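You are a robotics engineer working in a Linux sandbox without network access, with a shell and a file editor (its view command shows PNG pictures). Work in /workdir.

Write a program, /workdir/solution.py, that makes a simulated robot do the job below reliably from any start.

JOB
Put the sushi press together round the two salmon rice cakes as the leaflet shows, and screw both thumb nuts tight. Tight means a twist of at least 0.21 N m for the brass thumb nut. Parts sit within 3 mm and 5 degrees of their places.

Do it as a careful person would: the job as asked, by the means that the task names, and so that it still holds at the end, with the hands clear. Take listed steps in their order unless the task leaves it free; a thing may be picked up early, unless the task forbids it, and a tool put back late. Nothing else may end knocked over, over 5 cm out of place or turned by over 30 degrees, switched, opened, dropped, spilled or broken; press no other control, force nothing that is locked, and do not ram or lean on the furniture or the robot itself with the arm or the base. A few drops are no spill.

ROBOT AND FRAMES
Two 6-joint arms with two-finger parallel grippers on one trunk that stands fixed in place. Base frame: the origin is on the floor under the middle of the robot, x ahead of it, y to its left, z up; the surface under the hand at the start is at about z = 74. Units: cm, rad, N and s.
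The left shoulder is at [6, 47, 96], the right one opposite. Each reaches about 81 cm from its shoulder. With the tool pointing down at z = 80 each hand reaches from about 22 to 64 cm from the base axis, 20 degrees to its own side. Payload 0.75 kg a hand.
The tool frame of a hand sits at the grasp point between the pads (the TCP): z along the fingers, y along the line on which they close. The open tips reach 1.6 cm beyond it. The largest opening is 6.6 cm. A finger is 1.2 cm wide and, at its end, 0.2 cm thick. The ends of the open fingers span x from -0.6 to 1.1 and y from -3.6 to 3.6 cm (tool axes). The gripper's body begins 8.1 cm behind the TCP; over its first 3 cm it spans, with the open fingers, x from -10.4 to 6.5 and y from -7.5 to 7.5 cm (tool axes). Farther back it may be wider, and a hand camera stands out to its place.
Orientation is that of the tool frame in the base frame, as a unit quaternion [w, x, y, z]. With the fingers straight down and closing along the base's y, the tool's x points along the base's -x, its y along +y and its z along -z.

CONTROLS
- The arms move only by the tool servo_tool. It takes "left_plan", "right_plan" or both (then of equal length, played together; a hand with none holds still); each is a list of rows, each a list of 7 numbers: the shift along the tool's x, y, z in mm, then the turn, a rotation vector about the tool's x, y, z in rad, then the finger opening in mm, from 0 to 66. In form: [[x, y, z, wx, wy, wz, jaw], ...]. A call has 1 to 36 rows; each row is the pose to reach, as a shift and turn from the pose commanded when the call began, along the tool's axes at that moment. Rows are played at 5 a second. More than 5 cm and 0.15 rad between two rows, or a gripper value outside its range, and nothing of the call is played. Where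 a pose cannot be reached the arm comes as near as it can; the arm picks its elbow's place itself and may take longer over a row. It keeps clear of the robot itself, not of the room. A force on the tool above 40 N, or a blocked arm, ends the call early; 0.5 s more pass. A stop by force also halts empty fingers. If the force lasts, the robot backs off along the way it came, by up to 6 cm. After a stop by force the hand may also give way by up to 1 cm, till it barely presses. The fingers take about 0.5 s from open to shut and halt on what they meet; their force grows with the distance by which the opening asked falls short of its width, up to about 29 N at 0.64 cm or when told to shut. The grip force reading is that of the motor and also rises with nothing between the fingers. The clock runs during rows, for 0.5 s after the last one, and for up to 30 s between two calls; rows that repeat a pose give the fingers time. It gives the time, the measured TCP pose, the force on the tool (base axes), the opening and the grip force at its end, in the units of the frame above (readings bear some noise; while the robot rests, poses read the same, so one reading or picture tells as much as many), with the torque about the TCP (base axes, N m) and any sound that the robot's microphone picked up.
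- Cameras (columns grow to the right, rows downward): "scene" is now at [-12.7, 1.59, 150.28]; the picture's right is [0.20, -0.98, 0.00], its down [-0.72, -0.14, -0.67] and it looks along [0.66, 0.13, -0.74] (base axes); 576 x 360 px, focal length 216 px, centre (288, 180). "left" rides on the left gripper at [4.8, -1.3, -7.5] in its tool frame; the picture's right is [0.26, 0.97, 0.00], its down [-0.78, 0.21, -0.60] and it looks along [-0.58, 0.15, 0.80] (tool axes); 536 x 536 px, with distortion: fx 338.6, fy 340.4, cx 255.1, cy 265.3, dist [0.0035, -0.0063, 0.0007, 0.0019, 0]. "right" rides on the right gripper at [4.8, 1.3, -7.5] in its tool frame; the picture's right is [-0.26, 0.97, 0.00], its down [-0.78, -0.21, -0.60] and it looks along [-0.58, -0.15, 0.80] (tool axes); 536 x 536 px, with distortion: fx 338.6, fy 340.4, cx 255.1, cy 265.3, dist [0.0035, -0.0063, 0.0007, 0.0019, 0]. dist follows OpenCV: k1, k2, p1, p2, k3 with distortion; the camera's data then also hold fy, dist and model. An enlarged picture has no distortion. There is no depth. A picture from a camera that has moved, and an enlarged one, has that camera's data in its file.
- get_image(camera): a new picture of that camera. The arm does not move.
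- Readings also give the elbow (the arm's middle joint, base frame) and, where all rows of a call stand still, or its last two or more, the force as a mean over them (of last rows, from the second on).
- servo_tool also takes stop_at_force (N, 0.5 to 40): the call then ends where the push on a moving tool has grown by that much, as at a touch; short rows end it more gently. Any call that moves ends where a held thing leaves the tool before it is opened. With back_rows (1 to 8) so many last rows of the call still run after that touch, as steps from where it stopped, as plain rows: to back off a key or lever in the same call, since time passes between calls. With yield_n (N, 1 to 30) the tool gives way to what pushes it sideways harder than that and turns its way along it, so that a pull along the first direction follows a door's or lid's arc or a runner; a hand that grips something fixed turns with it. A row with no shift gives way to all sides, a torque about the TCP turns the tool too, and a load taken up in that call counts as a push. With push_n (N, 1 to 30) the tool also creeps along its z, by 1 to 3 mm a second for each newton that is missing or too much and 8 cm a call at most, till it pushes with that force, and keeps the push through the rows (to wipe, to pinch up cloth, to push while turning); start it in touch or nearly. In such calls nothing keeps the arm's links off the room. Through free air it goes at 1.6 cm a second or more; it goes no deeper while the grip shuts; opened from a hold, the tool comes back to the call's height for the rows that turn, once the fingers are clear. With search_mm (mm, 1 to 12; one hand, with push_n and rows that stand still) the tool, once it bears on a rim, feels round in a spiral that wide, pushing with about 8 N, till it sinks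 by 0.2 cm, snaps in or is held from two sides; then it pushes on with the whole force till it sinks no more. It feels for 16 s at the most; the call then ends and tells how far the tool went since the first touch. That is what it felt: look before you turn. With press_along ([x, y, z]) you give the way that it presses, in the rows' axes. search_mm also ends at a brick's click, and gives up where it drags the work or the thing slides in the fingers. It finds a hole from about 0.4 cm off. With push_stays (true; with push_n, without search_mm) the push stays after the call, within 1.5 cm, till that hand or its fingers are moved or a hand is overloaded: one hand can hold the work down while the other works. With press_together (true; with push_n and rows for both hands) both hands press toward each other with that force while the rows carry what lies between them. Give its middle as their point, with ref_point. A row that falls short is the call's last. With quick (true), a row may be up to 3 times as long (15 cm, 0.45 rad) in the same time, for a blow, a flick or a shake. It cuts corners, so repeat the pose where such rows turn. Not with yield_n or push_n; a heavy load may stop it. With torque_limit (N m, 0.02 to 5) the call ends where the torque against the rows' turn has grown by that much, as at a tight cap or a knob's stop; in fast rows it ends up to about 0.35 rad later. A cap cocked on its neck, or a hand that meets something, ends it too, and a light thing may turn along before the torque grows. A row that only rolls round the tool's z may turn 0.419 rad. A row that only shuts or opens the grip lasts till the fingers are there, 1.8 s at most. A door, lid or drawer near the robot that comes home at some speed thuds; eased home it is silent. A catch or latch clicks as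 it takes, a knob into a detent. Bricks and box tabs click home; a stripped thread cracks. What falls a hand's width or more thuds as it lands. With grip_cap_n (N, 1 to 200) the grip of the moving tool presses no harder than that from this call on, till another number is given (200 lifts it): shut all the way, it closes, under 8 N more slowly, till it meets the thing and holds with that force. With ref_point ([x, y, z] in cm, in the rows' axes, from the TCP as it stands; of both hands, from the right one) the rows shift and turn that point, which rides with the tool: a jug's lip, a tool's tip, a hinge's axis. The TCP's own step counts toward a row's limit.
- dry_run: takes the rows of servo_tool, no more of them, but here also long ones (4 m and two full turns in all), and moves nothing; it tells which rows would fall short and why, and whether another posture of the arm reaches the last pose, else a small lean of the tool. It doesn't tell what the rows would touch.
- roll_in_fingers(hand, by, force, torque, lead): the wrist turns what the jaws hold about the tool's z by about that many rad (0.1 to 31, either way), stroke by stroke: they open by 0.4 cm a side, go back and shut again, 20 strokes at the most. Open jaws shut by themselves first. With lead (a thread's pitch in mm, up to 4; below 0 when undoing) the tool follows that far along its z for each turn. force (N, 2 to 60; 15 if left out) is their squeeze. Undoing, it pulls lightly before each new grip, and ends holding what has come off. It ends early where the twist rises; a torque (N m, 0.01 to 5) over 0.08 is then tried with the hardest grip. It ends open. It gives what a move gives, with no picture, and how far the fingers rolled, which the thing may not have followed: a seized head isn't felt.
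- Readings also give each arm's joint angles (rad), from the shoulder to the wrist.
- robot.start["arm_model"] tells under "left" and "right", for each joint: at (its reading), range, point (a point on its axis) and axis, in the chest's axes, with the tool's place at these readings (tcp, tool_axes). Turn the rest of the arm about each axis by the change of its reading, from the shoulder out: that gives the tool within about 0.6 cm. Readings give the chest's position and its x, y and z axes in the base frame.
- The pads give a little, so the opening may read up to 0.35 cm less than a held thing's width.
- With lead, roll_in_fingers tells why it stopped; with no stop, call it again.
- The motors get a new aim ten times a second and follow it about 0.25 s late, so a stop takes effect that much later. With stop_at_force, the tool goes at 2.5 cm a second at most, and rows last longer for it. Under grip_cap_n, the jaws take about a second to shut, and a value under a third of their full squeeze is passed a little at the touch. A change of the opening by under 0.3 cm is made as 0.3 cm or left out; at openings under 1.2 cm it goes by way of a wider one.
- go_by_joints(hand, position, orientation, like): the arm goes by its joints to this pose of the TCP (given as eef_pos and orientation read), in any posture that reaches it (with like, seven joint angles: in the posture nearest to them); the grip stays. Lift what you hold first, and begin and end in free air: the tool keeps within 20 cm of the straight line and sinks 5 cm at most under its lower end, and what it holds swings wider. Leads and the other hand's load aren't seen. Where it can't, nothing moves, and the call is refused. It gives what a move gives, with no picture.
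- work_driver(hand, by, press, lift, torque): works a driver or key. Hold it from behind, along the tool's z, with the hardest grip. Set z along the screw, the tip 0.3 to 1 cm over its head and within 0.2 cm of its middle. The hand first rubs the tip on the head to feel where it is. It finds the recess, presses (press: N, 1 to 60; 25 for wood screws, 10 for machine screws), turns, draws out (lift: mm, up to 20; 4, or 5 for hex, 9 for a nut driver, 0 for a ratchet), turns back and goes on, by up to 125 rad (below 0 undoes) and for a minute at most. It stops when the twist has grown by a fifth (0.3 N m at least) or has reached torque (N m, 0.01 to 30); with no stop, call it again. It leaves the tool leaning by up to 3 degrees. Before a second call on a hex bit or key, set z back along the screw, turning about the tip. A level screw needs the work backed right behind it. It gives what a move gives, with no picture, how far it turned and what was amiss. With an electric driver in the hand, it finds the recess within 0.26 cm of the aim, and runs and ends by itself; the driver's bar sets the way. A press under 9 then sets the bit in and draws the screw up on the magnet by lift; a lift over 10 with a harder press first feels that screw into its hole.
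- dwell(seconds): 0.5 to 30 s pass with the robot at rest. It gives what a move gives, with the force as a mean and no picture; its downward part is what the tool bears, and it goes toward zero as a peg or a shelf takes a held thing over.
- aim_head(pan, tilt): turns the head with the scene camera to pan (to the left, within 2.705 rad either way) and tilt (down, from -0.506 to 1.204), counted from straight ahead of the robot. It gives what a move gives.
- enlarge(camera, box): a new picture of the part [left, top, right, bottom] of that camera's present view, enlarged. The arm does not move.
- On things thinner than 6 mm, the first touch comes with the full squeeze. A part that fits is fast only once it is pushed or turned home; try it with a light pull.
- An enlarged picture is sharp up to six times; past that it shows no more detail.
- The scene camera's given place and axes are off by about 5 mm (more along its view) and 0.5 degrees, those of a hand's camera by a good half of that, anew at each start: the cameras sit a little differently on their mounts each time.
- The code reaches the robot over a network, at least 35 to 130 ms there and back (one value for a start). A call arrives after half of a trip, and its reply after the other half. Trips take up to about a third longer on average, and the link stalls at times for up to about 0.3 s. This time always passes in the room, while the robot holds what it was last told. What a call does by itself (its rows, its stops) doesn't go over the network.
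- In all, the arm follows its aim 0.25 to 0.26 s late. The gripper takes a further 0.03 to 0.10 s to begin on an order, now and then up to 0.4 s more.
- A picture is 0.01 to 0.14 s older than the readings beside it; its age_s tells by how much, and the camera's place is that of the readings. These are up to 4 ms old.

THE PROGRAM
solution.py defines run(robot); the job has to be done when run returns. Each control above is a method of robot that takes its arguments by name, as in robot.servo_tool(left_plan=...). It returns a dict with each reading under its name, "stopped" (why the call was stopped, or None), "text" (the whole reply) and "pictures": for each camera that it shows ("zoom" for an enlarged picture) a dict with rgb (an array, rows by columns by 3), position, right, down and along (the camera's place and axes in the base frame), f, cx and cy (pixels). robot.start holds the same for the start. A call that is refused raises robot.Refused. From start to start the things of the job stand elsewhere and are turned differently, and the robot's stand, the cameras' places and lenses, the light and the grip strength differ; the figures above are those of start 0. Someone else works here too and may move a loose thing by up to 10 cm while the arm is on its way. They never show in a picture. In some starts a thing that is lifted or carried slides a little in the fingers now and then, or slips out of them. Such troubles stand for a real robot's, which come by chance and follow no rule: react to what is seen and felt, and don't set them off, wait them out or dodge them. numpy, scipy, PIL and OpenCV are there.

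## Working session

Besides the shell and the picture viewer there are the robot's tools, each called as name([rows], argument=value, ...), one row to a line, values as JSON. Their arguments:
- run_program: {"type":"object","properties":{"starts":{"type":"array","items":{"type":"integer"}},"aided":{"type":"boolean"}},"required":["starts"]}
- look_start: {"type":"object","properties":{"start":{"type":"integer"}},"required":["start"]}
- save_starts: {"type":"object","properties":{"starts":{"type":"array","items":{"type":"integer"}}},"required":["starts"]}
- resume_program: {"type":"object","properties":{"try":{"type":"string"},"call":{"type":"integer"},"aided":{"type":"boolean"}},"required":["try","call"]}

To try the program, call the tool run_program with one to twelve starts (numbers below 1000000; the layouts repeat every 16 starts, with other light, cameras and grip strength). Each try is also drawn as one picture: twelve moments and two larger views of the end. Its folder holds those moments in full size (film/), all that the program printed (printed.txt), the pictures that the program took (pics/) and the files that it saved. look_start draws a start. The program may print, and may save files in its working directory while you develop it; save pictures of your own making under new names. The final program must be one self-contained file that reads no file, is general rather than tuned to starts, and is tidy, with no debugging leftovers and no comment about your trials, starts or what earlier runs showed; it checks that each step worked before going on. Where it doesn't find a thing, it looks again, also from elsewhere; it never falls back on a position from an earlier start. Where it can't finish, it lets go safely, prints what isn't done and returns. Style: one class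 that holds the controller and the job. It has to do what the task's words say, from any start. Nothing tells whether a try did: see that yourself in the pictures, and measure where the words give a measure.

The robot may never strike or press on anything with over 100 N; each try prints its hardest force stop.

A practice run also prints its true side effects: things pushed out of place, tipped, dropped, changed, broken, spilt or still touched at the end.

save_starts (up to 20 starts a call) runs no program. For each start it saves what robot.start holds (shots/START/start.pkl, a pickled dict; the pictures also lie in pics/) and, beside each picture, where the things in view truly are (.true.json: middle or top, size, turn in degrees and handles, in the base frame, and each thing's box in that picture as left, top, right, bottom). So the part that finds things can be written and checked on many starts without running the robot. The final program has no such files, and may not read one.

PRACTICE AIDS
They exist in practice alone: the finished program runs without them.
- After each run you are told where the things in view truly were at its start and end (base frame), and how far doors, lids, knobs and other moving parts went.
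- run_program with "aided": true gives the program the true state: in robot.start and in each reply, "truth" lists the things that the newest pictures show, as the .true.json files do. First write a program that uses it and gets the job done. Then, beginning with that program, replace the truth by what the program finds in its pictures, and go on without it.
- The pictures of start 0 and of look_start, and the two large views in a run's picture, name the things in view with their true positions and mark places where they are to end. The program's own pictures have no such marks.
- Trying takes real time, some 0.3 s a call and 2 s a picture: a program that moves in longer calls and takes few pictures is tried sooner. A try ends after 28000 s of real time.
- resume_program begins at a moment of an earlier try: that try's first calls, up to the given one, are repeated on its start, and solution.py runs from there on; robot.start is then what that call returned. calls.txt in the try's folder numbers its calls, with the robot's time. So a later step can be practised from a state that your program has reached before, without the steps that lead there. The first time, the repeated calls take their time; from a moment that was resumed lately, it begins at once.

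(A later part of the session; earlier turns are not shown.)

```bash
cd /workdir; cat dev/p5_plan.py
```

```text
from p4_arm import *  # DEV
# ---------------------------------------------------------------- planning

PAD, TURNING_PAD = np.array([0.37, 0, 1.25]), np.array([0.26, 0, 1.25])
LOOK_BACK = 9.0


def new_seat(name, x, y, z, yaw, top, drop=0.0):
    """Where a part belongs on the base, the level at which it first meets something, and how far it is left to drop."""
    return Record(name=name, local=pose((x, y, z), turn(Z * yaw)), entry=top - z, drop=drop, costs=None)


BOARD_TOP = GROOVE_FLOOR + LONG_HEIGHT
SEATS = ([new_seat("long board", 0, y, GROOVE_FLOOR, 0, BASE_TOP) for y in (GROOVE_Y, -GROOVE_Y)]
         + [new_seat("cake", x, 0, BASE_TOP, 0, BOARD_TOP, 0.15) for x in (-LEAF_X, LEAF_X)]
         + [new_seat("short board", x, 0, BASE_TOP, np.pi / 2, BOARD_TOP, 1.25) for x in (0, SLOT_X, -SLOT_X)]
         + [new_seat("block", x, 0, BASE_TOP + CAKE_HEIGHT, 0, BOARD_TOP, 0.3) for x in (-LEAF_X, LEAF_X)]
         + [new_seat("bar", 0, 0, POST_SHOULDER, 0, STUD_TOP)]
         + [new_seat("nut", x, 0, NUT_SEAT + THREAD_LENGTH, 0, STUD_TOP, 0.25) for x in (POST_X, -POST_X)])
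# How far a seated part may shift along and turn about its own axes.
PLAY = {"long board": (0.08, 0.04, 0.04, 0.05, 0.004, 0.004), "cake": (0.12, 0.12, 0.05, 0.01, 0.01, 0.03),
        "short board": (0.05, 0.08, 0.1, 0.02, 0.02, 0.015), "block": (0.08, 0.08, 0.1, 0.02, 0.02, 0.02),
        "bar": (0.05, 0.05, 0.05, 0.01, 0.005, 0.005), "nut": (0.04, 0.04, 0.1, 0.01, 0.01, 0.001)}


def tool_pose(point, heading, tilt=0.0, pad=PAD):
    """The tool with its pads at the point, closing across the heading and leaning back from it by tilt."""
    R = turn(Z * heading) @ turn(-Y * tilt) @ np.diag([-1.0, 1, -1])
    return pose(point - R @ pad, R)


def parked(arm):
    return tool_pose(np.array([26, 52 * arm.side, 101]), 0)


def is_parked(arm):
    return length(difference(parked(arm), tool_of(arm))[:3]) < 5


def new_grips(width, spots, headings, tilts, tilt_cost=1.0, pad=PAD):
    """Ways to hold a thing, in its own frame. A spot is (along the heading, height, cost)."""
    return [Record(T=tool_pose(np.array([along * np.cos(heading), along * np.sin(heading), height]), heading, tilt, pad),
                   width=width, cost=cost + tilt_cost * (tilt / 0.45) ** 2)
            for along, height, cost in spots for heading in headings for tilt in tilts]


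def headings(count):
    return np.arange(count) * 2 * np.pi / count


TILTS = np.arange(-0.3, 0.8, 0.1)
GRIPS = {
    "long board": new_grips(BOARD_THICKNESS, [(0, 1.85, 0), (-2.2, 3.1, 0.6), (2.2, 3.1, 0.8)], headings(2), TILTS),
    "short board": new_grips(BOARD_THICKNESS, [(0, 3.2, 0), (-1.4, 3.2, 0.6), (-2.8, 3.2, 2), (-4.8, 3.5, 20)],
                             headings(2), TILTS),
    "cake": new_grips(CAKE_SIDE, [(0, 1.7, 0), (0.5, 1.9, 0.5)], headings(4), TILTS),
    "block": new_grips(2 * KNOB_RADIUS, [(0, 2.3, 0)], headings(12), TILTS[3:]),
    "bar": new_grips(BAR_WIDTH, [(0, 0.8, 0), (-1.5, 0.8, 1)], headings(2), TILTS),
    "nut": new_grips(2 * NUT_RADIUS, [(0, 0.9, 0)], headings(24), np.arange(0, 0.95, 0.1), 0.5),
}
# Where else a fallen part can be pinched: the width, the point, and the line on which the fingers close.
PINCHES = {
    "long board": [(width, (side * x, 0, 3.9), X) for width, x in ((1.72, 7.92), (5.1, 3.2)) for side in (-1, 1)]
                  + [(BOARD_THICKNESS, (0, 0, 1.2), Y)] + [(LONG_HEIGHT, (x, 0, LONG_HEIGHT / 2), Z) for x in (-3.2, 3.2)],
    "short board": [(width, (x, y, 0.58), X) for width, x in ((1.52, -4.61), (5.09, 0), (1.52, 4.61)) for y in (-0.24, 0.24)]
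                   + [(SHORT_HEIGHT, (x, y, SHORT_HEIGHT / 2), Z) for x in (-4.61, 0, 4.61) for y in (-0.24, 0.24)],
    "cake": [(CAKE_SIDE, (0, 0, 1.6), line) for line in (X, Y)],
    "block": [(width, (0, 0, z), line) for width, z in ((2 * KNOB_RADIUS, 2.5), (5.0, 0.6)) for line in (X, Y)],
    "bar": [(BAR_HEIGHT, (0, y, BAR_HEIGHT / 2), Z) for y in (-0.5, 0.5)],
    "nut": [(2 * NUT_RADIUS, (0, 0, 0.95), turn(Z * yaw) @ X) for yaw in headings(12)[:6]] + [(NUT_HEIGHT, (0, 0, 0.8), Z)],
}
TURNING_GRIPS = new_grips(2 * NUT_RADIUS, [(0, 0.8, 0)], headings(24), [0.0], pad=TURNING_PAD)
POST_GRIPS = new_grips(2 * POST_RADIUS, [(0, 5.5, 0)], headings(24), np.arange(0.4, 0.85, 0.1), 0.3)


def grips_for(seat):
    return TURNING_GRIPS if seat.name == "nut" else GRIPS[seat.name]


@lru_cache
def gripper_bulk(opening):
    return bulk(gripper_things(np.eye(4), opening))


@lru_cache
def pinching_grips(name):
    """Ways to hold a fallen part from any side."""
    grips, fixed = [], bulk([new_thing(name, np.eye(4))])
    for (width, point, line), side, tilt in product(PINCHES[name], (1, -1), headings(64)):
        across = unit(np.cross(line, X if line[2] else Z))
        pinch = pose(point, np.c_[across, side * line, np.cross(across, side * line)])
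        T = pinch @ tool_pose(np.zeros(3), 0, tilt, PAD + 0.2 * Z)
        if gap_between(gripper_bulk(width + 0.5), T, fixed, 0.3, False) > 0.12:
            grips.append(Record(T=T, width=width, cost=0.5))
    return grips


GRIPPER_CORNERS = gripper_bulk(3.0).points[ConvexHull(gripper_bulk(3.0).points).vertices]


def tightness(gap, wanted):
    """A cost for passing closer than wanted; infinite for touching."""
    return np.where(gap < 0.1, np.inf, 4 * np.maximum(0, 1 - gap / wanted) ** 2)


def room_costs(tools):
    return tightness(gap_to_room(*(tools[:, axis, :3] @ GRIPPER_CORNERS.T + tools[:, axis, 3:] for axis in (0, 2))), 0.3)


def holding_costs(arm, grips, poses, headroom):
    """For each pose of a thing (rows) and each grip on it (columns), the cost to the arm."""
    poses = np.asarray(poses)
    return np.array([strain(arm, poses @ grip.T, headroom) + room_costs(poses @ grip.T)
                     for grip in grips]).reshape(len(grips), len(poses)).T


def grip_costs(grips):
    return np.array([grip.cost for grip in grips])


def repeat_costs(arm, thing, grips):
    """A cost for each grip that is much like one that the arm has already tried at this place."""
    tools = thing.T @ np.array([grip.T for grip in grips])
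    return sum(2.0 * (np.linalg.norm((tools - T) * [5, 5, 5, 1], axis=(1, 2)) < 2.5) for T in arm.tried)


def best_opening(width, T, fixed, backs=(0, 1, 2.5, 4)):
    """The opening that leaves the fingers most room at T and on their way there, and that room."""
    rooms = {opening: min(gap_between(gripper_bulk(opening), T @ pose(-Z * back), fixed, 1.0, False) for back in backs)
             for opening in np.minimum(width + np.array([1.8, 1.2, 0.8, 0.5]), FULL_OPENING)}
    return max(rooms.items(), key=lambda entry: entry[1] + 0.1 * entry[0] * (entry[1] > 0.25))


def best_way(arms, thing, goals, extra, grips, others, headroom, drop=0.0):
    """The cheapest arm, grip and goal for moving a thing, or None. extra is a cost for each goal."""
    fixed, around, best = bulk(others), bulk(others + [thing]), Record(cost=np.inf)
    for arm in arms:
        taking = holding_costs(arm, grips, [thing.T], 3.0)[0] + grip_costs(grips) + repeat_costs(arm, thing, grips)
        usable = [grip for grip, cost in zip(grips, taking) if cost < np.inf]
        table = taking[taking < np.inf] + holding_costs(arm, usable, goals, headroom) + np.reshape(extra, (-1, 1))
        for grip, costs in sorted(zip(usable, table.T), key=lambda entry: entry[1].min()):
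            if costs.min() >= best.cost:
                break
            opening, room = best_opening(grip.width, thing.T @ grip.T, around)
            for g in np.argsort(costs)[:20]:
                cost, T = costs[g] + tightness(room, 0.9), shifted(goals[g] @ grip.T, Z * drop)
                if cost >= best.cost:
                    break
                cost += tightness(gap_between(gripper_bulk(grip.width + 0.5), T, fixed, 0.7, False), 0.7)
                if cost < best.cost:
                    best = Record(cost=cost, arm=arm, grip=grip, opening=opening, goal=goals[g], thing=thing)
    return best if best.cost < np.inf else None


def free_spots(name, tilt, others, yaws):
    """Poses on the table that leave room round a thing."""
    rest, room = resting_pose(name, tilt), 4.0
    fixed, body = bulk(others), bulk([new_thing(name, np.eye(4))])
    spots = [flat_pose(x, y, yaw, 0) @ rest for x in np.arange(28, 60, 4.0) for y in np.arange(-48, 57, 4.0) for yaw in yaws]
    return [T for T in spots if np.all(carry(T, body.points)[:, :2] > (TABLE_FRONT + 3, -46))
            and gap_between(body, T, fixed, room, False) >= room]


def seat_costs(seat):
    """The cost of each grip (columns) in each of a seat's like poses (rows), with the earlier parts in place."""
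    if seat.costs is None:
        earlier = SEATS[:[other is seat for other in SEATS].index(True)]
        fixed = bulk([new_thing("base", np.eye(4))] + [new_thing(other.name, other.local) for other in earlier])
        grips = grips_for(seat)
        eased = gripper_bulk(grips[0].width + 0.5)
        releases = [shifted(T, Z * seat.drop) for T in like_poses(MODELS[seat.name], seat.local)]
        seat.costs = np.array([[grip.cost + tightness(gap_between(eased, T @ grip.T, fixed, 0.7, False), 0.7) for grip in grips]
                               for T in releases])
    return seat.costs


def onward_costs(arms, seat, station, spots):
    """For each spot, the least cost of taking a part from there to its seat, at once or by way of a nearer spot."""
    grips, goals, costs = grips_for(seat), like_poses(MODELS[seat.name], station @ seat.local), []
    for arm in arms:
        seating = (holding_costs(arm, grips, goals, seat.entry + 2.5) + seat_costs(seat)).min(axis=0)
        costs += [(holding_costs(arm, grips, spots, 3.0) + seating).min(axis=1),
                  holding_costs(arm, GRIPS[seat.name], spots, 3.0).min(axis=1) + seating.min() + 12]
    return np.min(costs, axis=0)


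def release_tilts(name):
    """The tilts at which a part may be let go on the table: its rests, and those from which it falls to a better one."""
    return RESTS[name] + {"block": (40,), "bar": (40,), "long board": (130,)}.get(name, ())


def raising_costs(arms, name, tilt, spots):
    """For each spot, the least cost of taking a part that lies there and setting it down nearer to upright."""
    rests = [T for lower in release_tilts(name) if lower < tilt - 40 for T in like_poses(MODELS[name], resting_pose(name, lower))]
    costs = []
    for arm in arms:
        raised = [flat_pose(44, 26 * arm.side, yaw, 0) @ T for yaw in headings(12) for T in rests]
        leaving = holding_costs(arm, pinching_grips(name), raised, 3.0).min(axis=0)
        grips = [grip for grip, cost in zip(pinching_grips(name), leaving) if cost < np.inf]
        costs.append((holding_costs(arm, grips, spots, 3.0) + leaving[leaving < np.inf] / 2).min(axis=1, initial=np.inf))
    return np.min(costs, axis=0)


def way_to_table(arms, part, seat, station, others, keep_clear=()):
    """The best way to a free spot from which a part can go on to the seat, or be turned further. None if there is none."""
    name, now, ends = part.name, np.degrees(tilt_of(part.T)), []
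    for tilt in release_tilts(name):
        if -110 < tilt - now < 35:
            yaws = headings(12) if tilt else np.arange(0, part.model.symmetry or 0.1, np.pi / 4)
            spots = free_spots(name, tilt, others + list(keep_clear), yaws)
            onward = tilt / 6 + np.array([0.03 * length(T[:3, 3] - part.T[:3, 3]) + 0.15 * max(0, 38 - T[0, 3]) for T in spots])
            if tilt == 0:
                onward += onward_costs(arms, seat, station, spots)
            elif tilt in RESTS[name]:
                onward += raising_costs(arms, name, tilt, spots)
            ends += [(T, min(onward[i], 60)) for i in np.argsort(onward)[:300] for T in like_poses(part.model, spots[i])]
    grips = GRIPS[name] + (pinching_grips(name) if now > 15 else [])
    return best_way(arms, part, *zip(*ends), grips, others, 3.0) if ends else None


def way_to_drag(arms, part, others):
    """The best way to draw a part into the open with the shut fingertips, or None. Its grip is 1 cm above the part."""
    body, fixed, middle, ends = bulk([part]), bulk(others), middle_of(part), []
    above = middle + Z * (11 - 10 * min(first_hit(middle + 10 * Z, middle[None], [part])[0][0], 1))
    grips = [Record(T=inverse(part.T) @ tool_pose(above, heading, tilt, (TIP_X, 0, TIP_Z)), width=0.0, cost=50 + 2 * tilt)
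             for heading in headings(12) for tilt in np.arange(0, 1.05, 0.2)]
    for shift in (distance * turn(Z * heading) @ X for distance in (5, 8) for heading in headings(16)):
        gaps = [gap_between(body, pose(shift * share), fixed, 3.5, False) for share in np.linspace(0, 1, 8)]
        if min(gaps) > min(gaps[0], 0.3) - 0.15 and body.points[:, 0].min() + shift[0] > TABLE_FRONT + 2:
            ends.append((shifted(part.T, shift), -4 * gaps[-1]))
    return best_way(arms, part, *zip(*ends), grips, others, 3.0) if ends and part.name != "cake" else None


def station_costs(arms, stations, seats, parts):
    """How hard it is to fill the seats with the base at each of these poses. The next seat counts most."""
    total = 0
    for seat in seats:
        usable = np.flatnonzero(np.isfinite(seat_costs(seat)[0]))
        grips, side = [grips_for(seat)[k] for k in usable], sum(part.T[1, 3] for part in parts if part.name == seat.name)
        handover = {"cake": 30, "bar": 0, "nut": 0}.get(seat.name, 5)
        costs = [(holding_costs(arm, grips, stations @ seat.local, seat.entry + 2.5) + seat_costs(seat)[0, usable]).min(axis=1)
                 + handover * (side * arm.side < 0) for arm in arms]
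        total = total + np.minimum(np.min(costs, axis=0), 100 if seat is seats[0] else 18)
    return total


def plate_gaps(path, thing):
    """How near the base's plate is to a thing at each pose of a path."""
    local = (carry(thing.T, thing.model.skin) - path[:, None, :3, 3]) @ path[:, :3, :3]
    return np.max(np.abs(local[..., :2]) - MODELS["base"].high[:2], axis=2).min(axis=1)


def slide_to(start, station, others):
    """The cheapest way to slide the base to the station: its path, and the parts that have to be moved first."""
    whole, slides = difference(station, start), []
    for across, swing in ((0.5, 0.5), (0, 0), (1, 1), (1, 0), (0, 1)):
        halfway = nudged(start, whole * [0.5, across, 0, 0, 0, swing])
        path = np.array([start] + line_of_poses([start, halfway, station], 1.0, 0.05))
        gaps = [plate_gaps(path, thing) for thing in others]
        blockers = [thing for thing, gap in zip(others, gaps) if gap[-1] < 1.8 or gap.min() < min(1.2, gap[0] - 0.3)]
        cost = sum(np.inf if thing.name in ("cake", *BYSTANDERS) else 6 for thing in blockers)
        slides.append(Record(path=list(path), blockers=blockers, cost=cost))
    return min(slides, key=lambda slide: slide.cost)


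def best_slide(arms, base, seats, others):
    """The slide to a station where the hands reach the seats so much better that it is worth it, or None."""
    square = yaw_of(base.T) - wrap(yaw_of(base.T) + np.pi / 2, np.pi)
    stations = np.array([flat_pose(x, y, square + lean) for x in np.arange(32, 50, 2.0) for y in np.arange(-8, 15, 1.0)
                         for lean in np.arange(-0.6, 0.7, 0.2)])
    costs = station_costs(arms, stations, seats, others) + 0.1 * np.linalg.norm(stations[:, :2, 3] - base.T[:2, 3], axis=1)
    least, best = station_costs(arms, base.T[None], seats, others)[0] - 12, None
    immovable = [thing for thing in others if thing.name in BYSTANDERS]
    for i in np.argsort(costs):
        if costs[i] >= least:
            break
        if (carry(stations[i], base.model.skin)[:, 0].min() > TABLE_FRONT + 2.5
                and all(plate_gaps(stations[i][None], thing)[0] > 1.8 for thing in immovable)):
            slide = slide_to(base.T, stations[i], others)
            if costs[i] + slide.cost < least:
                least, best = costs[i] + slide.cost, slide
    return best


def route(arm, end, mover, fixed, margin):
    """Waypoints for the tool: up, across by the joints, and down. It crosses level and low if it can, else on a slope."""
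    start, best = tool_of(arm), (-np.inf, None)
    lower, higher = sorted([start[2, 3], end[2, 3]])
    for level in [*np.arange(higher, max(higher + 1, 106), 2.0), *np.arange(higher - 3, lower - 3, -3.0)]:
        up, down = (within_reach(arm, shifted(T, Z * max(0, level - T[2, 3]))) for T in (start, end))
        postures = [posture_for(arm, up, arm.q), posture_for(arm, down)]
        if any(q is None for q in postures):
            continue
        count = 2 + int(max(length(difference(up, down)[:3]) / 5, np.abs(postures[1] - postures[0]).max() / 0.19))
        across = [tool_of(arm, q) for q in np.linspace(*postures, count)]
        gap = min(gap_between(mover, T, fixed, margin) for T in line_of_poses(across, 2.0))
        best = max(best, (gap, across), key=lambda entry: entry[0])
        if gap >= margin:
            break
    return [*best[1], end] if best[0] > 0.3 else []


def watching_poses(arm, target):
    """Tool poses from which the arm's camera sees the target above its fingers."""
    sight = unit([-0.22, 0, 0.975])
    for azimuth, tilt in product(np.radians([45, 60, 75, 90, 105, 120]), (0.5, 0.7, 0.9)):
        yield tool_pose(target, arm.side * -azimuth, tilt, arm.mount[:3, 3] + 33 * sight)


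def information(view, part, things):
    """How much the part's edges in a view would tell about its pose."""
    edges = visible_edges(view, [part], things, 1.0)
    gain = pixel_gain(edges, [part], freedom([part], middle_of(part), None), edges.normal)[edges.outline]
    return gain.T @ gain
```

```bash
cd /workdir; sed -n 1,400p dev/p6_job.py
```

```text
from p5_plan import *  # DEV
# ---------------------------------------------------------------- the job

SURVEY_AREAS = [(22, 84, -50, 64), (22, 80, 8, 60), (24, 72, -18, 28), (22, 80, -44, -2)]
CAKE_GRIP, SPINNING_GRIP, FULL_GRIP = 2.5, 8, 200
STROKE, NUT_TORQUE = 1.5 * np.pi, 0.31
DRAG_PRESS = 0.7
LOOKOUTS = [(36, 3), (56, 3), (36, 32), (56, 32), (36, -26), (56, -26)]
MOST_STEPS, MOST_TROUBLES = 80, 16
# How far a held part may have shifted along and turned about the tool's axes since it was last seen.
STEADY, SHAKEN = (0.08, 0.04, 0.08, 0.01, 0.02, 0.01), (0.12, 0.05, 0.15, 0.015, 0.04, 0.015)
CARRIED, SLID = (0.3, 0.1, 0.3, 0.04, 0.1, 0.05), (0.4, 0.05, 0.4, 0.02, 0.15, 0.02)
# The same for a thing that is not held, in the room's axes.
MOVED, JOLTED = (0.6, 0.6, 0, 0, 0, 0.08), (0.2, 0.2, 0.08, 0.015, 0.015, 0.03)
DROPPED_IN, ON_STUD = (0.15, 0.15, 0.25, 0.03, 0.03, 0.03), (0.06, 0.06, 0.15, 0.005, 0.005, 0.001)


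class SushiPressJob:
    def __init__(self, robot):
        self.robot = robot
        self.arms = [new_arm(robot.start, hand) for hand in HANDS]
        self.head = Record(T=None, white=None)
        self.things, self.overview = [], []
        self.troubles, self.finished = 0, False
        self.take_readings(robot.start)

    # ------------------------------------------------------------ moving

    def call(self, control, **arguments):
        reply = getattr(self.robot, control)(**arguments)
        if "left_eef_pos" in reply:
            self.take_readings(reply)
        return reply

    def take_readings(self, reply):
        for arm in self.arms:
            before = forward(arm, arm.q)[0]
            T = pose_in(reply, arm.name)
            arm.q = joints_for(arm, T, np.array(reply[arm.name + "_joint angles"])[JOINTS])[0]
            arm.width = reply[arm.name + "_width"]
            arm.wrench = np.r_[reply[arm.name + "_ft_force"], reply[arm.name + "_ft_torque"]]
            step = difference(T, before)
            travel = np.sqrt(length(step[:3]) + 15 * length(step[3:]))
            add_doubt(arm, 0.03 * travel, 0.001 * travel)
            if arm.load is not None:
                arm.load.T = tool_of(arm) @ arm.hold

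    @staticmethod
    def commands_for(arm, path, wound):
        """Poses to command so that the tool, which trails by its joints' friction, follows the path."""
        q = arm.q
        lag = q - joints_for(arm, arm.command, q)[0]
        commands = []
        for T in path:
            middle, half = friction_band(arm, q)
            if not wound:
                lag = np.clip(lag, middle - half - 0.002, middle + half + 0.002)
            aim, miss = readings_for(arm, T, q)
            if miss > 1.5:
                raise RuntimeError(f"the {arm.name} hand cannot reach")
            edge = middle - np.sign(aim - q) * half
            wanted = np.where(aim > q, np.minimum(lag, edge), np.maximum(lag, edge))
            lag, q = lag + np.clip(np.abs(aim - q) / 0.002, 0, 1) * (wanted - lag), aim
            commands.append(forward(arm, q - lag)[0])
        return commands

    def send(self, arms, commands, **options):
        """Plays lists of commanded poses, one list an arm and all of one length."""
        rows, previous = [], [arm.command for arm in arms]
        for poses in zip(*commands):
            steps = [difference(T, before) for T, before in zip(poses, previous)]
            count = 1 + int(max(max(length(step[:3]) / 4.5, length(step[3:]) / 0.14) for step in steps))
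            rows += [[nudged(T, step * (i + 1) / count) for T, step in zip(previous, steps)] for i in range(count)]
            previous = poses
        for first in range(0, len(rows), 36):
            plans = {}
            for i, arm in enumerate(arms):
                relative = [inverse(arm.command) @ row[i] for row in rows[first:first + 36]]
                plans[arm.name + "_plan"] = [[*map(float, 10 * T[:3, 3]), *map(float, rotvec_of(T)), 10.0 * arm.jaw]
                                             for T in relative]
            reply = self.call("servo_tool", **plans, **options)
            for arm, T in zip(arms, rows[first:first + 36][-1]):
                arm.command = T
                if reply["stopped"] or f"{arm.name} hand out of reach" in reply["text"]:
                    arm.command = forward(arm, arm.q - friction_band(arm, arm.q)[0] * (not reply["stopped"]))[0]
            if reply["stopped"]:
                raise RuntimeError(reply["stopped"])

    def follow(self, arms, paths, wound=False):
        count = max(map(len, paths))
        self.send(arms, [self.commands_for(arm, path + path[-1:] * (count - len(path)), wound) for arm, path in zip(arms, paths)])
        for arm in arms:
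            if arm.load is not None and arm.width < 0.5:
                raise RuntimeError(f"the {arm.load.name} has slipped out")

    def move(self, arm, *waypoints, step=2.0):
        self.follow([arm], [line_of_poses([tool_of(arm), *waypoints], step) + [waypoints[-1]]])

    def settle(self, arm, T, tolerance=0.06, slack=0.0):
        """Corrects the tool until it reads within tolerance of T. Its height may be off by slack more."""
        for _ in range(7):
            now = tool_of(arm)
            aim = shifted(T, Z * np.clip(now[2, 3] - T[2, 3], -slack, slack))
            off = difference(aim, now)
            if max(length(off[:3]), 8 * length(off[3:])) < tolerance:
                return True
            self.follow([arm], [line_of_poses([now, aim], 1.0)], wound=True)
        return False

    def set_jaw(self, arm, opening, **options):
        arm.jaw = min(opening, FULL_OPENING)
        self.send([arm], [[arm.command] * 4], **options)

    def other(self, arm):
        return without(self.arms, arm)[0]

    def outermost_first(self):
        """The arms in the order in which they can leave: an empty hand before a full one, a high one before a low one."""
        return sorted(self.arms, key=lambda arm: (arm.load is not None, -tool_of(arm)[2, 3]))

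    def moving_bulk(self, arm):
        load = [] if arm.load is None else [new_thing(arm.load.name, arm.hold)]
        return bulk(gripper_things(np.eye(4), arm.width if load else max(arm.width, arm.jaw)) + load)

    def travel(self, arm, T, margin=2.2):
        fixed = bulk(without(self.things, arm.load) + arm_things(self.other(arm)))
        waypoints = route(arm, T, self.moving_bulk(arm), fixed, margin)
        if not waypoints:
            raise RuntimeError(f"the {arm.name} hand has no clear way")
        self.move(arm, *waypoints, step=3.0 if arm.load is None else 2.0)

    def park(self, arm):
        if not is_parked(arm):
            self.travel(arm, parked(arm))
            self.go_to_park(arm)

    def go_to_park(self, arm):
        """Goes by the joints, through free air only. After that the commanded pose is known exactly."""
        T = parked(arm)
        self.call("go_by_joints", hand=arm.name, position=T[:3, 3].tolist(), like=np.insert(posture_for(arm, T), 2, 0).tolist(),
                  orientation=np.roll(Rotation.from_matrix(T[:3, :3]).as_quat(), 1).tolist())
        arm.command = T

    def lower(self, arm, T, firmness=0.55, step=0.3):
        """Goes down to T in small corrected steps, and gives the height that is left where something stops it.

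        The arm is a spring: it gives up, and stops pressing, when its command has run ahead by firmness (cm).
        """
        pressed = 0.0
        while (left := tool_of(arm)[2, 3] - T[2, 3]) > 0.06:
            if pressed >= firmness:
                self.follow([arm], [[tool_of(arm)]])
                break
            self.follow([arm], [[shifted(T, Z * max(0, left - step))]], wound=True)
            progress = left - tool_of(arm)[2, 3] + T[2, 3]
            pressed = max(0.0, pressed + np.clip(left, 0.2, step) - progress)
        return left

    # ------------------------------------------------------------ looking

    def lens(self, name, camera):
        """A view that only serves to tell where things would show."""
        return new_view(self.robot.start["pictures"][name], camera)

    def picture(self, owner, camera, things, target=None):
        """A view from the head or an arm; with target points, enlarged round them."""
        name = getattr(owner, "name", "scene")
        if target is None:
            picture = self.call("get_image", camera=name)["pictures"][name]
        else:
            lens = self.lens(name, camera)
            pixels = project(lens, target)[0]
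            half = np.maximum(np.ptp(pixels, axis=0) / 2, lens.size / 12)
            middle = np.clip((pixels.min(axis=0) + pixels.max(axis=0)) / 2, lens.size / 12, lens.size * 11 / 12)
            box = np.r_[np.maximum(middle - half, 0), np.minimum(middle + half, lens.size)]
            picture = self.call("enlarge", camera=name, box=[int(value) for value in box])["pictures"]["zoom"]
        view = new_view(picture, camera)
        owner.white = table_white(view, things, owner.white)
        view.odds = colour_odds(view.rgb, owner.white)
        return view

    def calibrate_mount(self, arm):
        """Finds where the hand's camera truly sits, from the fingertips in its picture."""
        arm.white = None
        T = tool_of(arm)
        camera, fingers = Record(T=T @ arm.mount), arm_things(arm)[:2]
        view = self.picture(arm, camera, fingers)
        free = freedom([camera], camera.T[:3, 3], covariance_of([0.2, 0.2, 0.45, 0.005, 0.005, 0.005], camera.T[:3, :3]))
        align_coarsely([view], fingers, fingers, free)
        fit([view], fingers, fingers, [free], (12, 8, 5, 4))
        if min(finger.support for finger in fingers) > 0.6:
            arm.mount = inverse(T) @ camera.T

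    @property
    def base(self):
        return next(thing for thing in self.things if thing.name == "base")

    def riders(self):
        return [thing for thing in self.things if thing.seat is not None]

    def loose(self):
        return [thing for thing in self.things if thing.seat is None and thing.name != "base"]

    def group_of(self, thing):
        return [thing] + (self.riders() if thing.name == "base" else [])

    def put_base_at(self, T):
        group = self.group_of(self.base)
        place(group, [T @ inverse(self.base.T) @ thing.T for thing in group])

    def table_freedoms(self, subjects, shift, swing):
        return [freedom(self.group_of(thing), middle_of(thing), on_table(shift, swing))
                for thing in subjects if thing.seat is None]

    def rider_freedoms(self, subjects):
        """Lets each seated part use the play that it has in its seat."""
        freedoms = []
        for thing in subjects:
            if thing.seat is not None:
                home = self.home_of(thing, thing.seat)
                freedoms.append(freedom([thing], home[:3, 3], covariance_of(PLAY[thing.name], home[:3, :3])))
                freedoms[-1].total = difference(thing.T, home)
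        return freedoms

    def open_seats(self):
        return without(SEATS, *(thing.seat for thing in self.riders()))

    def is_missing(self, name):
        return sum(thing.name == name for thing in self.things) < WANTED[name]

    def is_on_base(self, thing):
        return plate_gaps(self.base.T[None], thing)[0] < 0

    def home_of(self, thing, seat):
        """The pose at which a part is home. For a nut that is anywhere along the thread."""
        home = self.base.T @ seat.local
        sunk = np.clip(home[2, 3] - thing.T[2, 3], 0, THREAD_LENGTH) * (seat.name == "nut")
        return nearest_like(thing.model, shifted(home, -Z * sunk), thing.T)

    def is_home(self, thing, seat, tolerance):
        """A nut is judged more leniently, since it cannot be near its home without being on the stud."""
        return mismatch(thing.model, thing.T, self.home_of(thing, seat)) < tolerance + 0.25 * (seat.name == "nut")

    def forget(self, thing):
        self.things = without(self.things, thing)

    def take_overview(self):
        targets = [np.array(list(product(area[:2], area[2:], (TABLE_Z, 82)))) for area in SURVEY_AREAS]
        self.overview = [self.picture(self.head, self.head, self.things, target) for target in targets]

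    def find_standing(self, names):
        for name in names:
            while self.is_missing(name):
                thing = find(name, [resting_pose(name, 0, PLATTER_TOP * (name == "cake"))], self.overview, self.things)
                if thing.merit < (0.4 if name in BYSTANDERS else 0.5):
                    break
                self.things.append(thing)

    def first_scan(self):
        """Finds the things as they stand at the start, and with them where the head camera truly is."""
        self.take_overview()
        self.find_standing(WANTED)
        if self.things:
            head = freedom([self.head], self.head.T[:3, 3], covariance_of([0.6] * 3 + [0.009] * 3))
            fit(self.overview, self.things, self.things, [head] + self.table_freedoms(self.things, 1.0, 0.1), (5, 3, 3))

    def find_base_again(self):
        """Tries the base, with what rides on it, where it was and wherever else its colours show."""
        base, views, tried = self.base, self.overview, []
        places = likely_places(views[0], "base", [resting_pose("base")], without(self.things, *self.group_of(base)), 3)
        for T in [base.T] + [nearest_like(base.model, T, base.T) for T in places]:
            self.put_base_at(T)
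            fit(views, [base], self.things, self.table_freedoms([base], 1.0, 0.2), (11, 8, 5, 3))
            tried.append((base.support, base.T))
        support, T = max(tried, key=lambda entry: entry[0])
        self.put_base_at(T)
        if support < 0.4:
            self.things = self.loose()
            raise RuntimeError("the base is not to be seen")

    def safe_riders(self):
        """The seated parts that cannot have gone: later parts box them in, or a lost part may merely be hiding them."""
        steps = list(RESTS)
        latest = max((steps.index(thing.name) for thing in self.riders()), default=0)
        return [thing for thing in self.riders() if thing.tight or latest > max(steps.index(thing.name), steps.index("cake"))
                or (thing.name != "long board" and any(map(self.is_missing, steps)))]

    def scan(self):
        """Follows the things with the head camera, and forgets the parts that are no longer where they were."""
        self.take_overview()
        views = self.overview
        fit(views, self.things, self.things, self.table_freedoms(self.things, 0.5, 0.05))
        if self.base.support < 0.7:
            self.find_base_again()
            fit(views, self.things, self.things, self.table_freedoms(self.things, 0.5, 0.05))
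        doubtful = [thing for thing in without(self.things, self.base, *self.safe_riders())
                    if thing.seen > 20 and thing.support < 0.8]
        for thing in doubtful:
            if thing.seat is not None:
                track(views, [thing], self.things, middle_of(thing), covariance_of(JOLTED))
            if thing.support < 0.65 or (thing.seat is not None and not self.is_home(thing, thing.seat, 0.45)):
                self.forget(thing)
        self.find_standing(BYSTANDERS)
        self.things += [thing for thing in doubtful if thing.name in BYSTANDERS and self.is_missing(thing.name)]

    def search(self, name, thoroughly):
        """Seeks a thing with a hand's camera: where the head guesses it to be and, with thoroughly, all over the table."""
        seats = [seat for seat in self.open_seats() if seat.name == name and not self.is_missing("base")]
        homes = [self.base.T @ seat.local for seat in seats]
        guess = find_anyhow(name, self.overview, self.things, homes)
        guesses = [guess] if guess.merit > 0.3 else []
        for target in guesses + [new_thing(name, flat_pose(x, y, 0)) for x, y in LOOKOUTS] * thoroughly:
            arms = sorted(self.arms, key=lambda arm: -arm.side * target.T[1, 3])
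            arm = next((arm for arm in arms if self.watch_from_aside(arm, target)), None)
            if arm is None:
                continue
            self.look(arm)
            view = self.picture(arm, Record(T=tool_of(arm) @ arm.mount), self.things)
            self.park(arm)
            thing = find_anyhow(name, [view] + self.overview, self.things, homes + [guess.T for guess in guesses])
            self.note("search", name, thing.merit, thing.T[:3, 3], np.degrees(tilt_of(thing.T)), DEBUG); DEBUG.clear()  # DEV
            if thing.merit > 0.6:
                thing.seat = next((seat for seat in seats if self.is_home(thing, seat, 0.4)), None)
                self.things.append(thing)
                return True
        return False

    def look(self, arm, part=None, spread=None, helpers=False):
        """Fits the arm's error and the things near to what its camera sees; with helpers, the other cameras too.

        part may be off by spread: along the tool's axes if it is held, else along the room's.
        """
        if arm.load is not None and arm.load.name == "cake":
            arm.load.model = cake_model(np.where(np.abs(arm.hold[1, :2]) > 0.7, arm.width, CAKE_SIDE))
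        arms = [arm, self.other(arm)] if helpers and not is_parked(self.other(arm)) else [arm]
        hands = {a.name: arm_things(a) for a in self.arms}
        everything = self.things + hands["left"] + hands["right"]
        target = None if part is None else middle_of(part) + max(part.model.reach + 3, 6) * np.r_[np.eye(3), -np.eye(3)]
        views, hand_freedoms = [], []
        for a in arms:
            camera = Record(T=tool_of(a) @ a.mount)
            views.append(self.picture(a, camera, everything, None if a is arm else target))
            hand_freedoms.append(hand_freedom(a, [camera] + hands[a.name] + [a.load] * (a.load is not None)))
        subjects = [thing for thing in self.things if length(middle_of(thing) - tool_of(arm)[:3, 3]) < 35 or thing.name == "base"]
        standing = without(subjects, part)
        if not standing:
            return
        for view, free in zip(views, hand_freedoms):
            if np.trace(free.covariance[:3, :3]) > 0.15 ** 2:
                align_coarsely([view], standing, everything, free)
        if helpers:
            views.append(self.picture(self.head, self.head, everything, target))
        freedoms = hand_freedoms + self.table_freedoms(standing, 0.15, 0.015)
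        if part is not None:
            fit(views, standing, everything, freedoms, (9, 5))
            if helpers and self.base.seen > 100 and self.base.support < 0.7:
                track(views, self.group_of(self.base), everything, middle_of(self.base), on_table(0.5, 0.03))
            held = part is arm.load
            freedoms.append(track(views, [part], everything, carry(tool_of(arm), PAD) if held else middle_of(part),
                                  covariance_of(spread, tool_of(arm)[:3, :3] if held else np.eye(3))))
        fit(views, subjects, everything, freedoms + self.rider_freedoms(standing))
        for a, free in zip(arms, hand_freedoms):
            learn_from(a, free)
        if arm.load is not None:
            arm.hold = inverse(tool_of(arm)) @ arm.load.T

    def watch_from_aside(self, arm, part, keep_clear=()):
        """Brings the arm to where its camera sees most of the part. Tells whether there is such a place."""
        worker, arm.jaw = arm_things(self.other(arm)), FULL_OPENING
        things, mover, places = self.things + worker, gripper_bulk(FULL_OPENING), []
        fixed = bulk(things + list(keep_clear))
        known = information(self.lens("scene", self.head), part, things) + np.diag([10, 10, 10, 200, 200, 200])
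        for T in watching_poses(arm, middle_of(part) - Z):
            if gap_between(mover, T, fixed, 4) >= 4 and np.isfinite(strain(arm, T)):
                doubt = np.diag(np.linalg.inv(known + information(self.lens(arm.name, Record(T=T @ arm.mount)), part, things)))
                places.append((np.log(doubt @ np.repeat([1, part.model.reach ** 2 / 4], 3)) + 0.2 * strain(arm, T), T))
        for _, T in sorted(places, key=lambda place: place[0]):
            if route(arm, T, mover, fixed, 3.5):
                self.travel(arm, T, 3.5)
                return True
        return False

    # ------------------------------------------------------------ handling

    def approach(self, arm, thing, grip):
        """Brings the open fingers before the thing, looking at it twice on the way."""
        arm.jaw, start = FULL_OPENING, thing.T
        self.travel(arm, within_reach(arm, thing.T @ grip @ pose((1.5, 0, -LOOK_BACK))))
        for back in (4.0, None):
            self.look(arm)
            if thing.support < 0.7 and thing.name != "base":
                self.look(arm, thing, MOVED, helpers=True)
            if thing.support < 0.55 or thing.seen < 10 or mismatch(thing.model, thing.T, start) > 1.5:
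                if thing.name != "base":
                    self.forget(thing)
                raise RuntimeError(f"the {thing.name} is not where it was")
            if back:
                self.move(arm, thing.T @ grip @ pose(-Z * back))

    def take(self, way):
```

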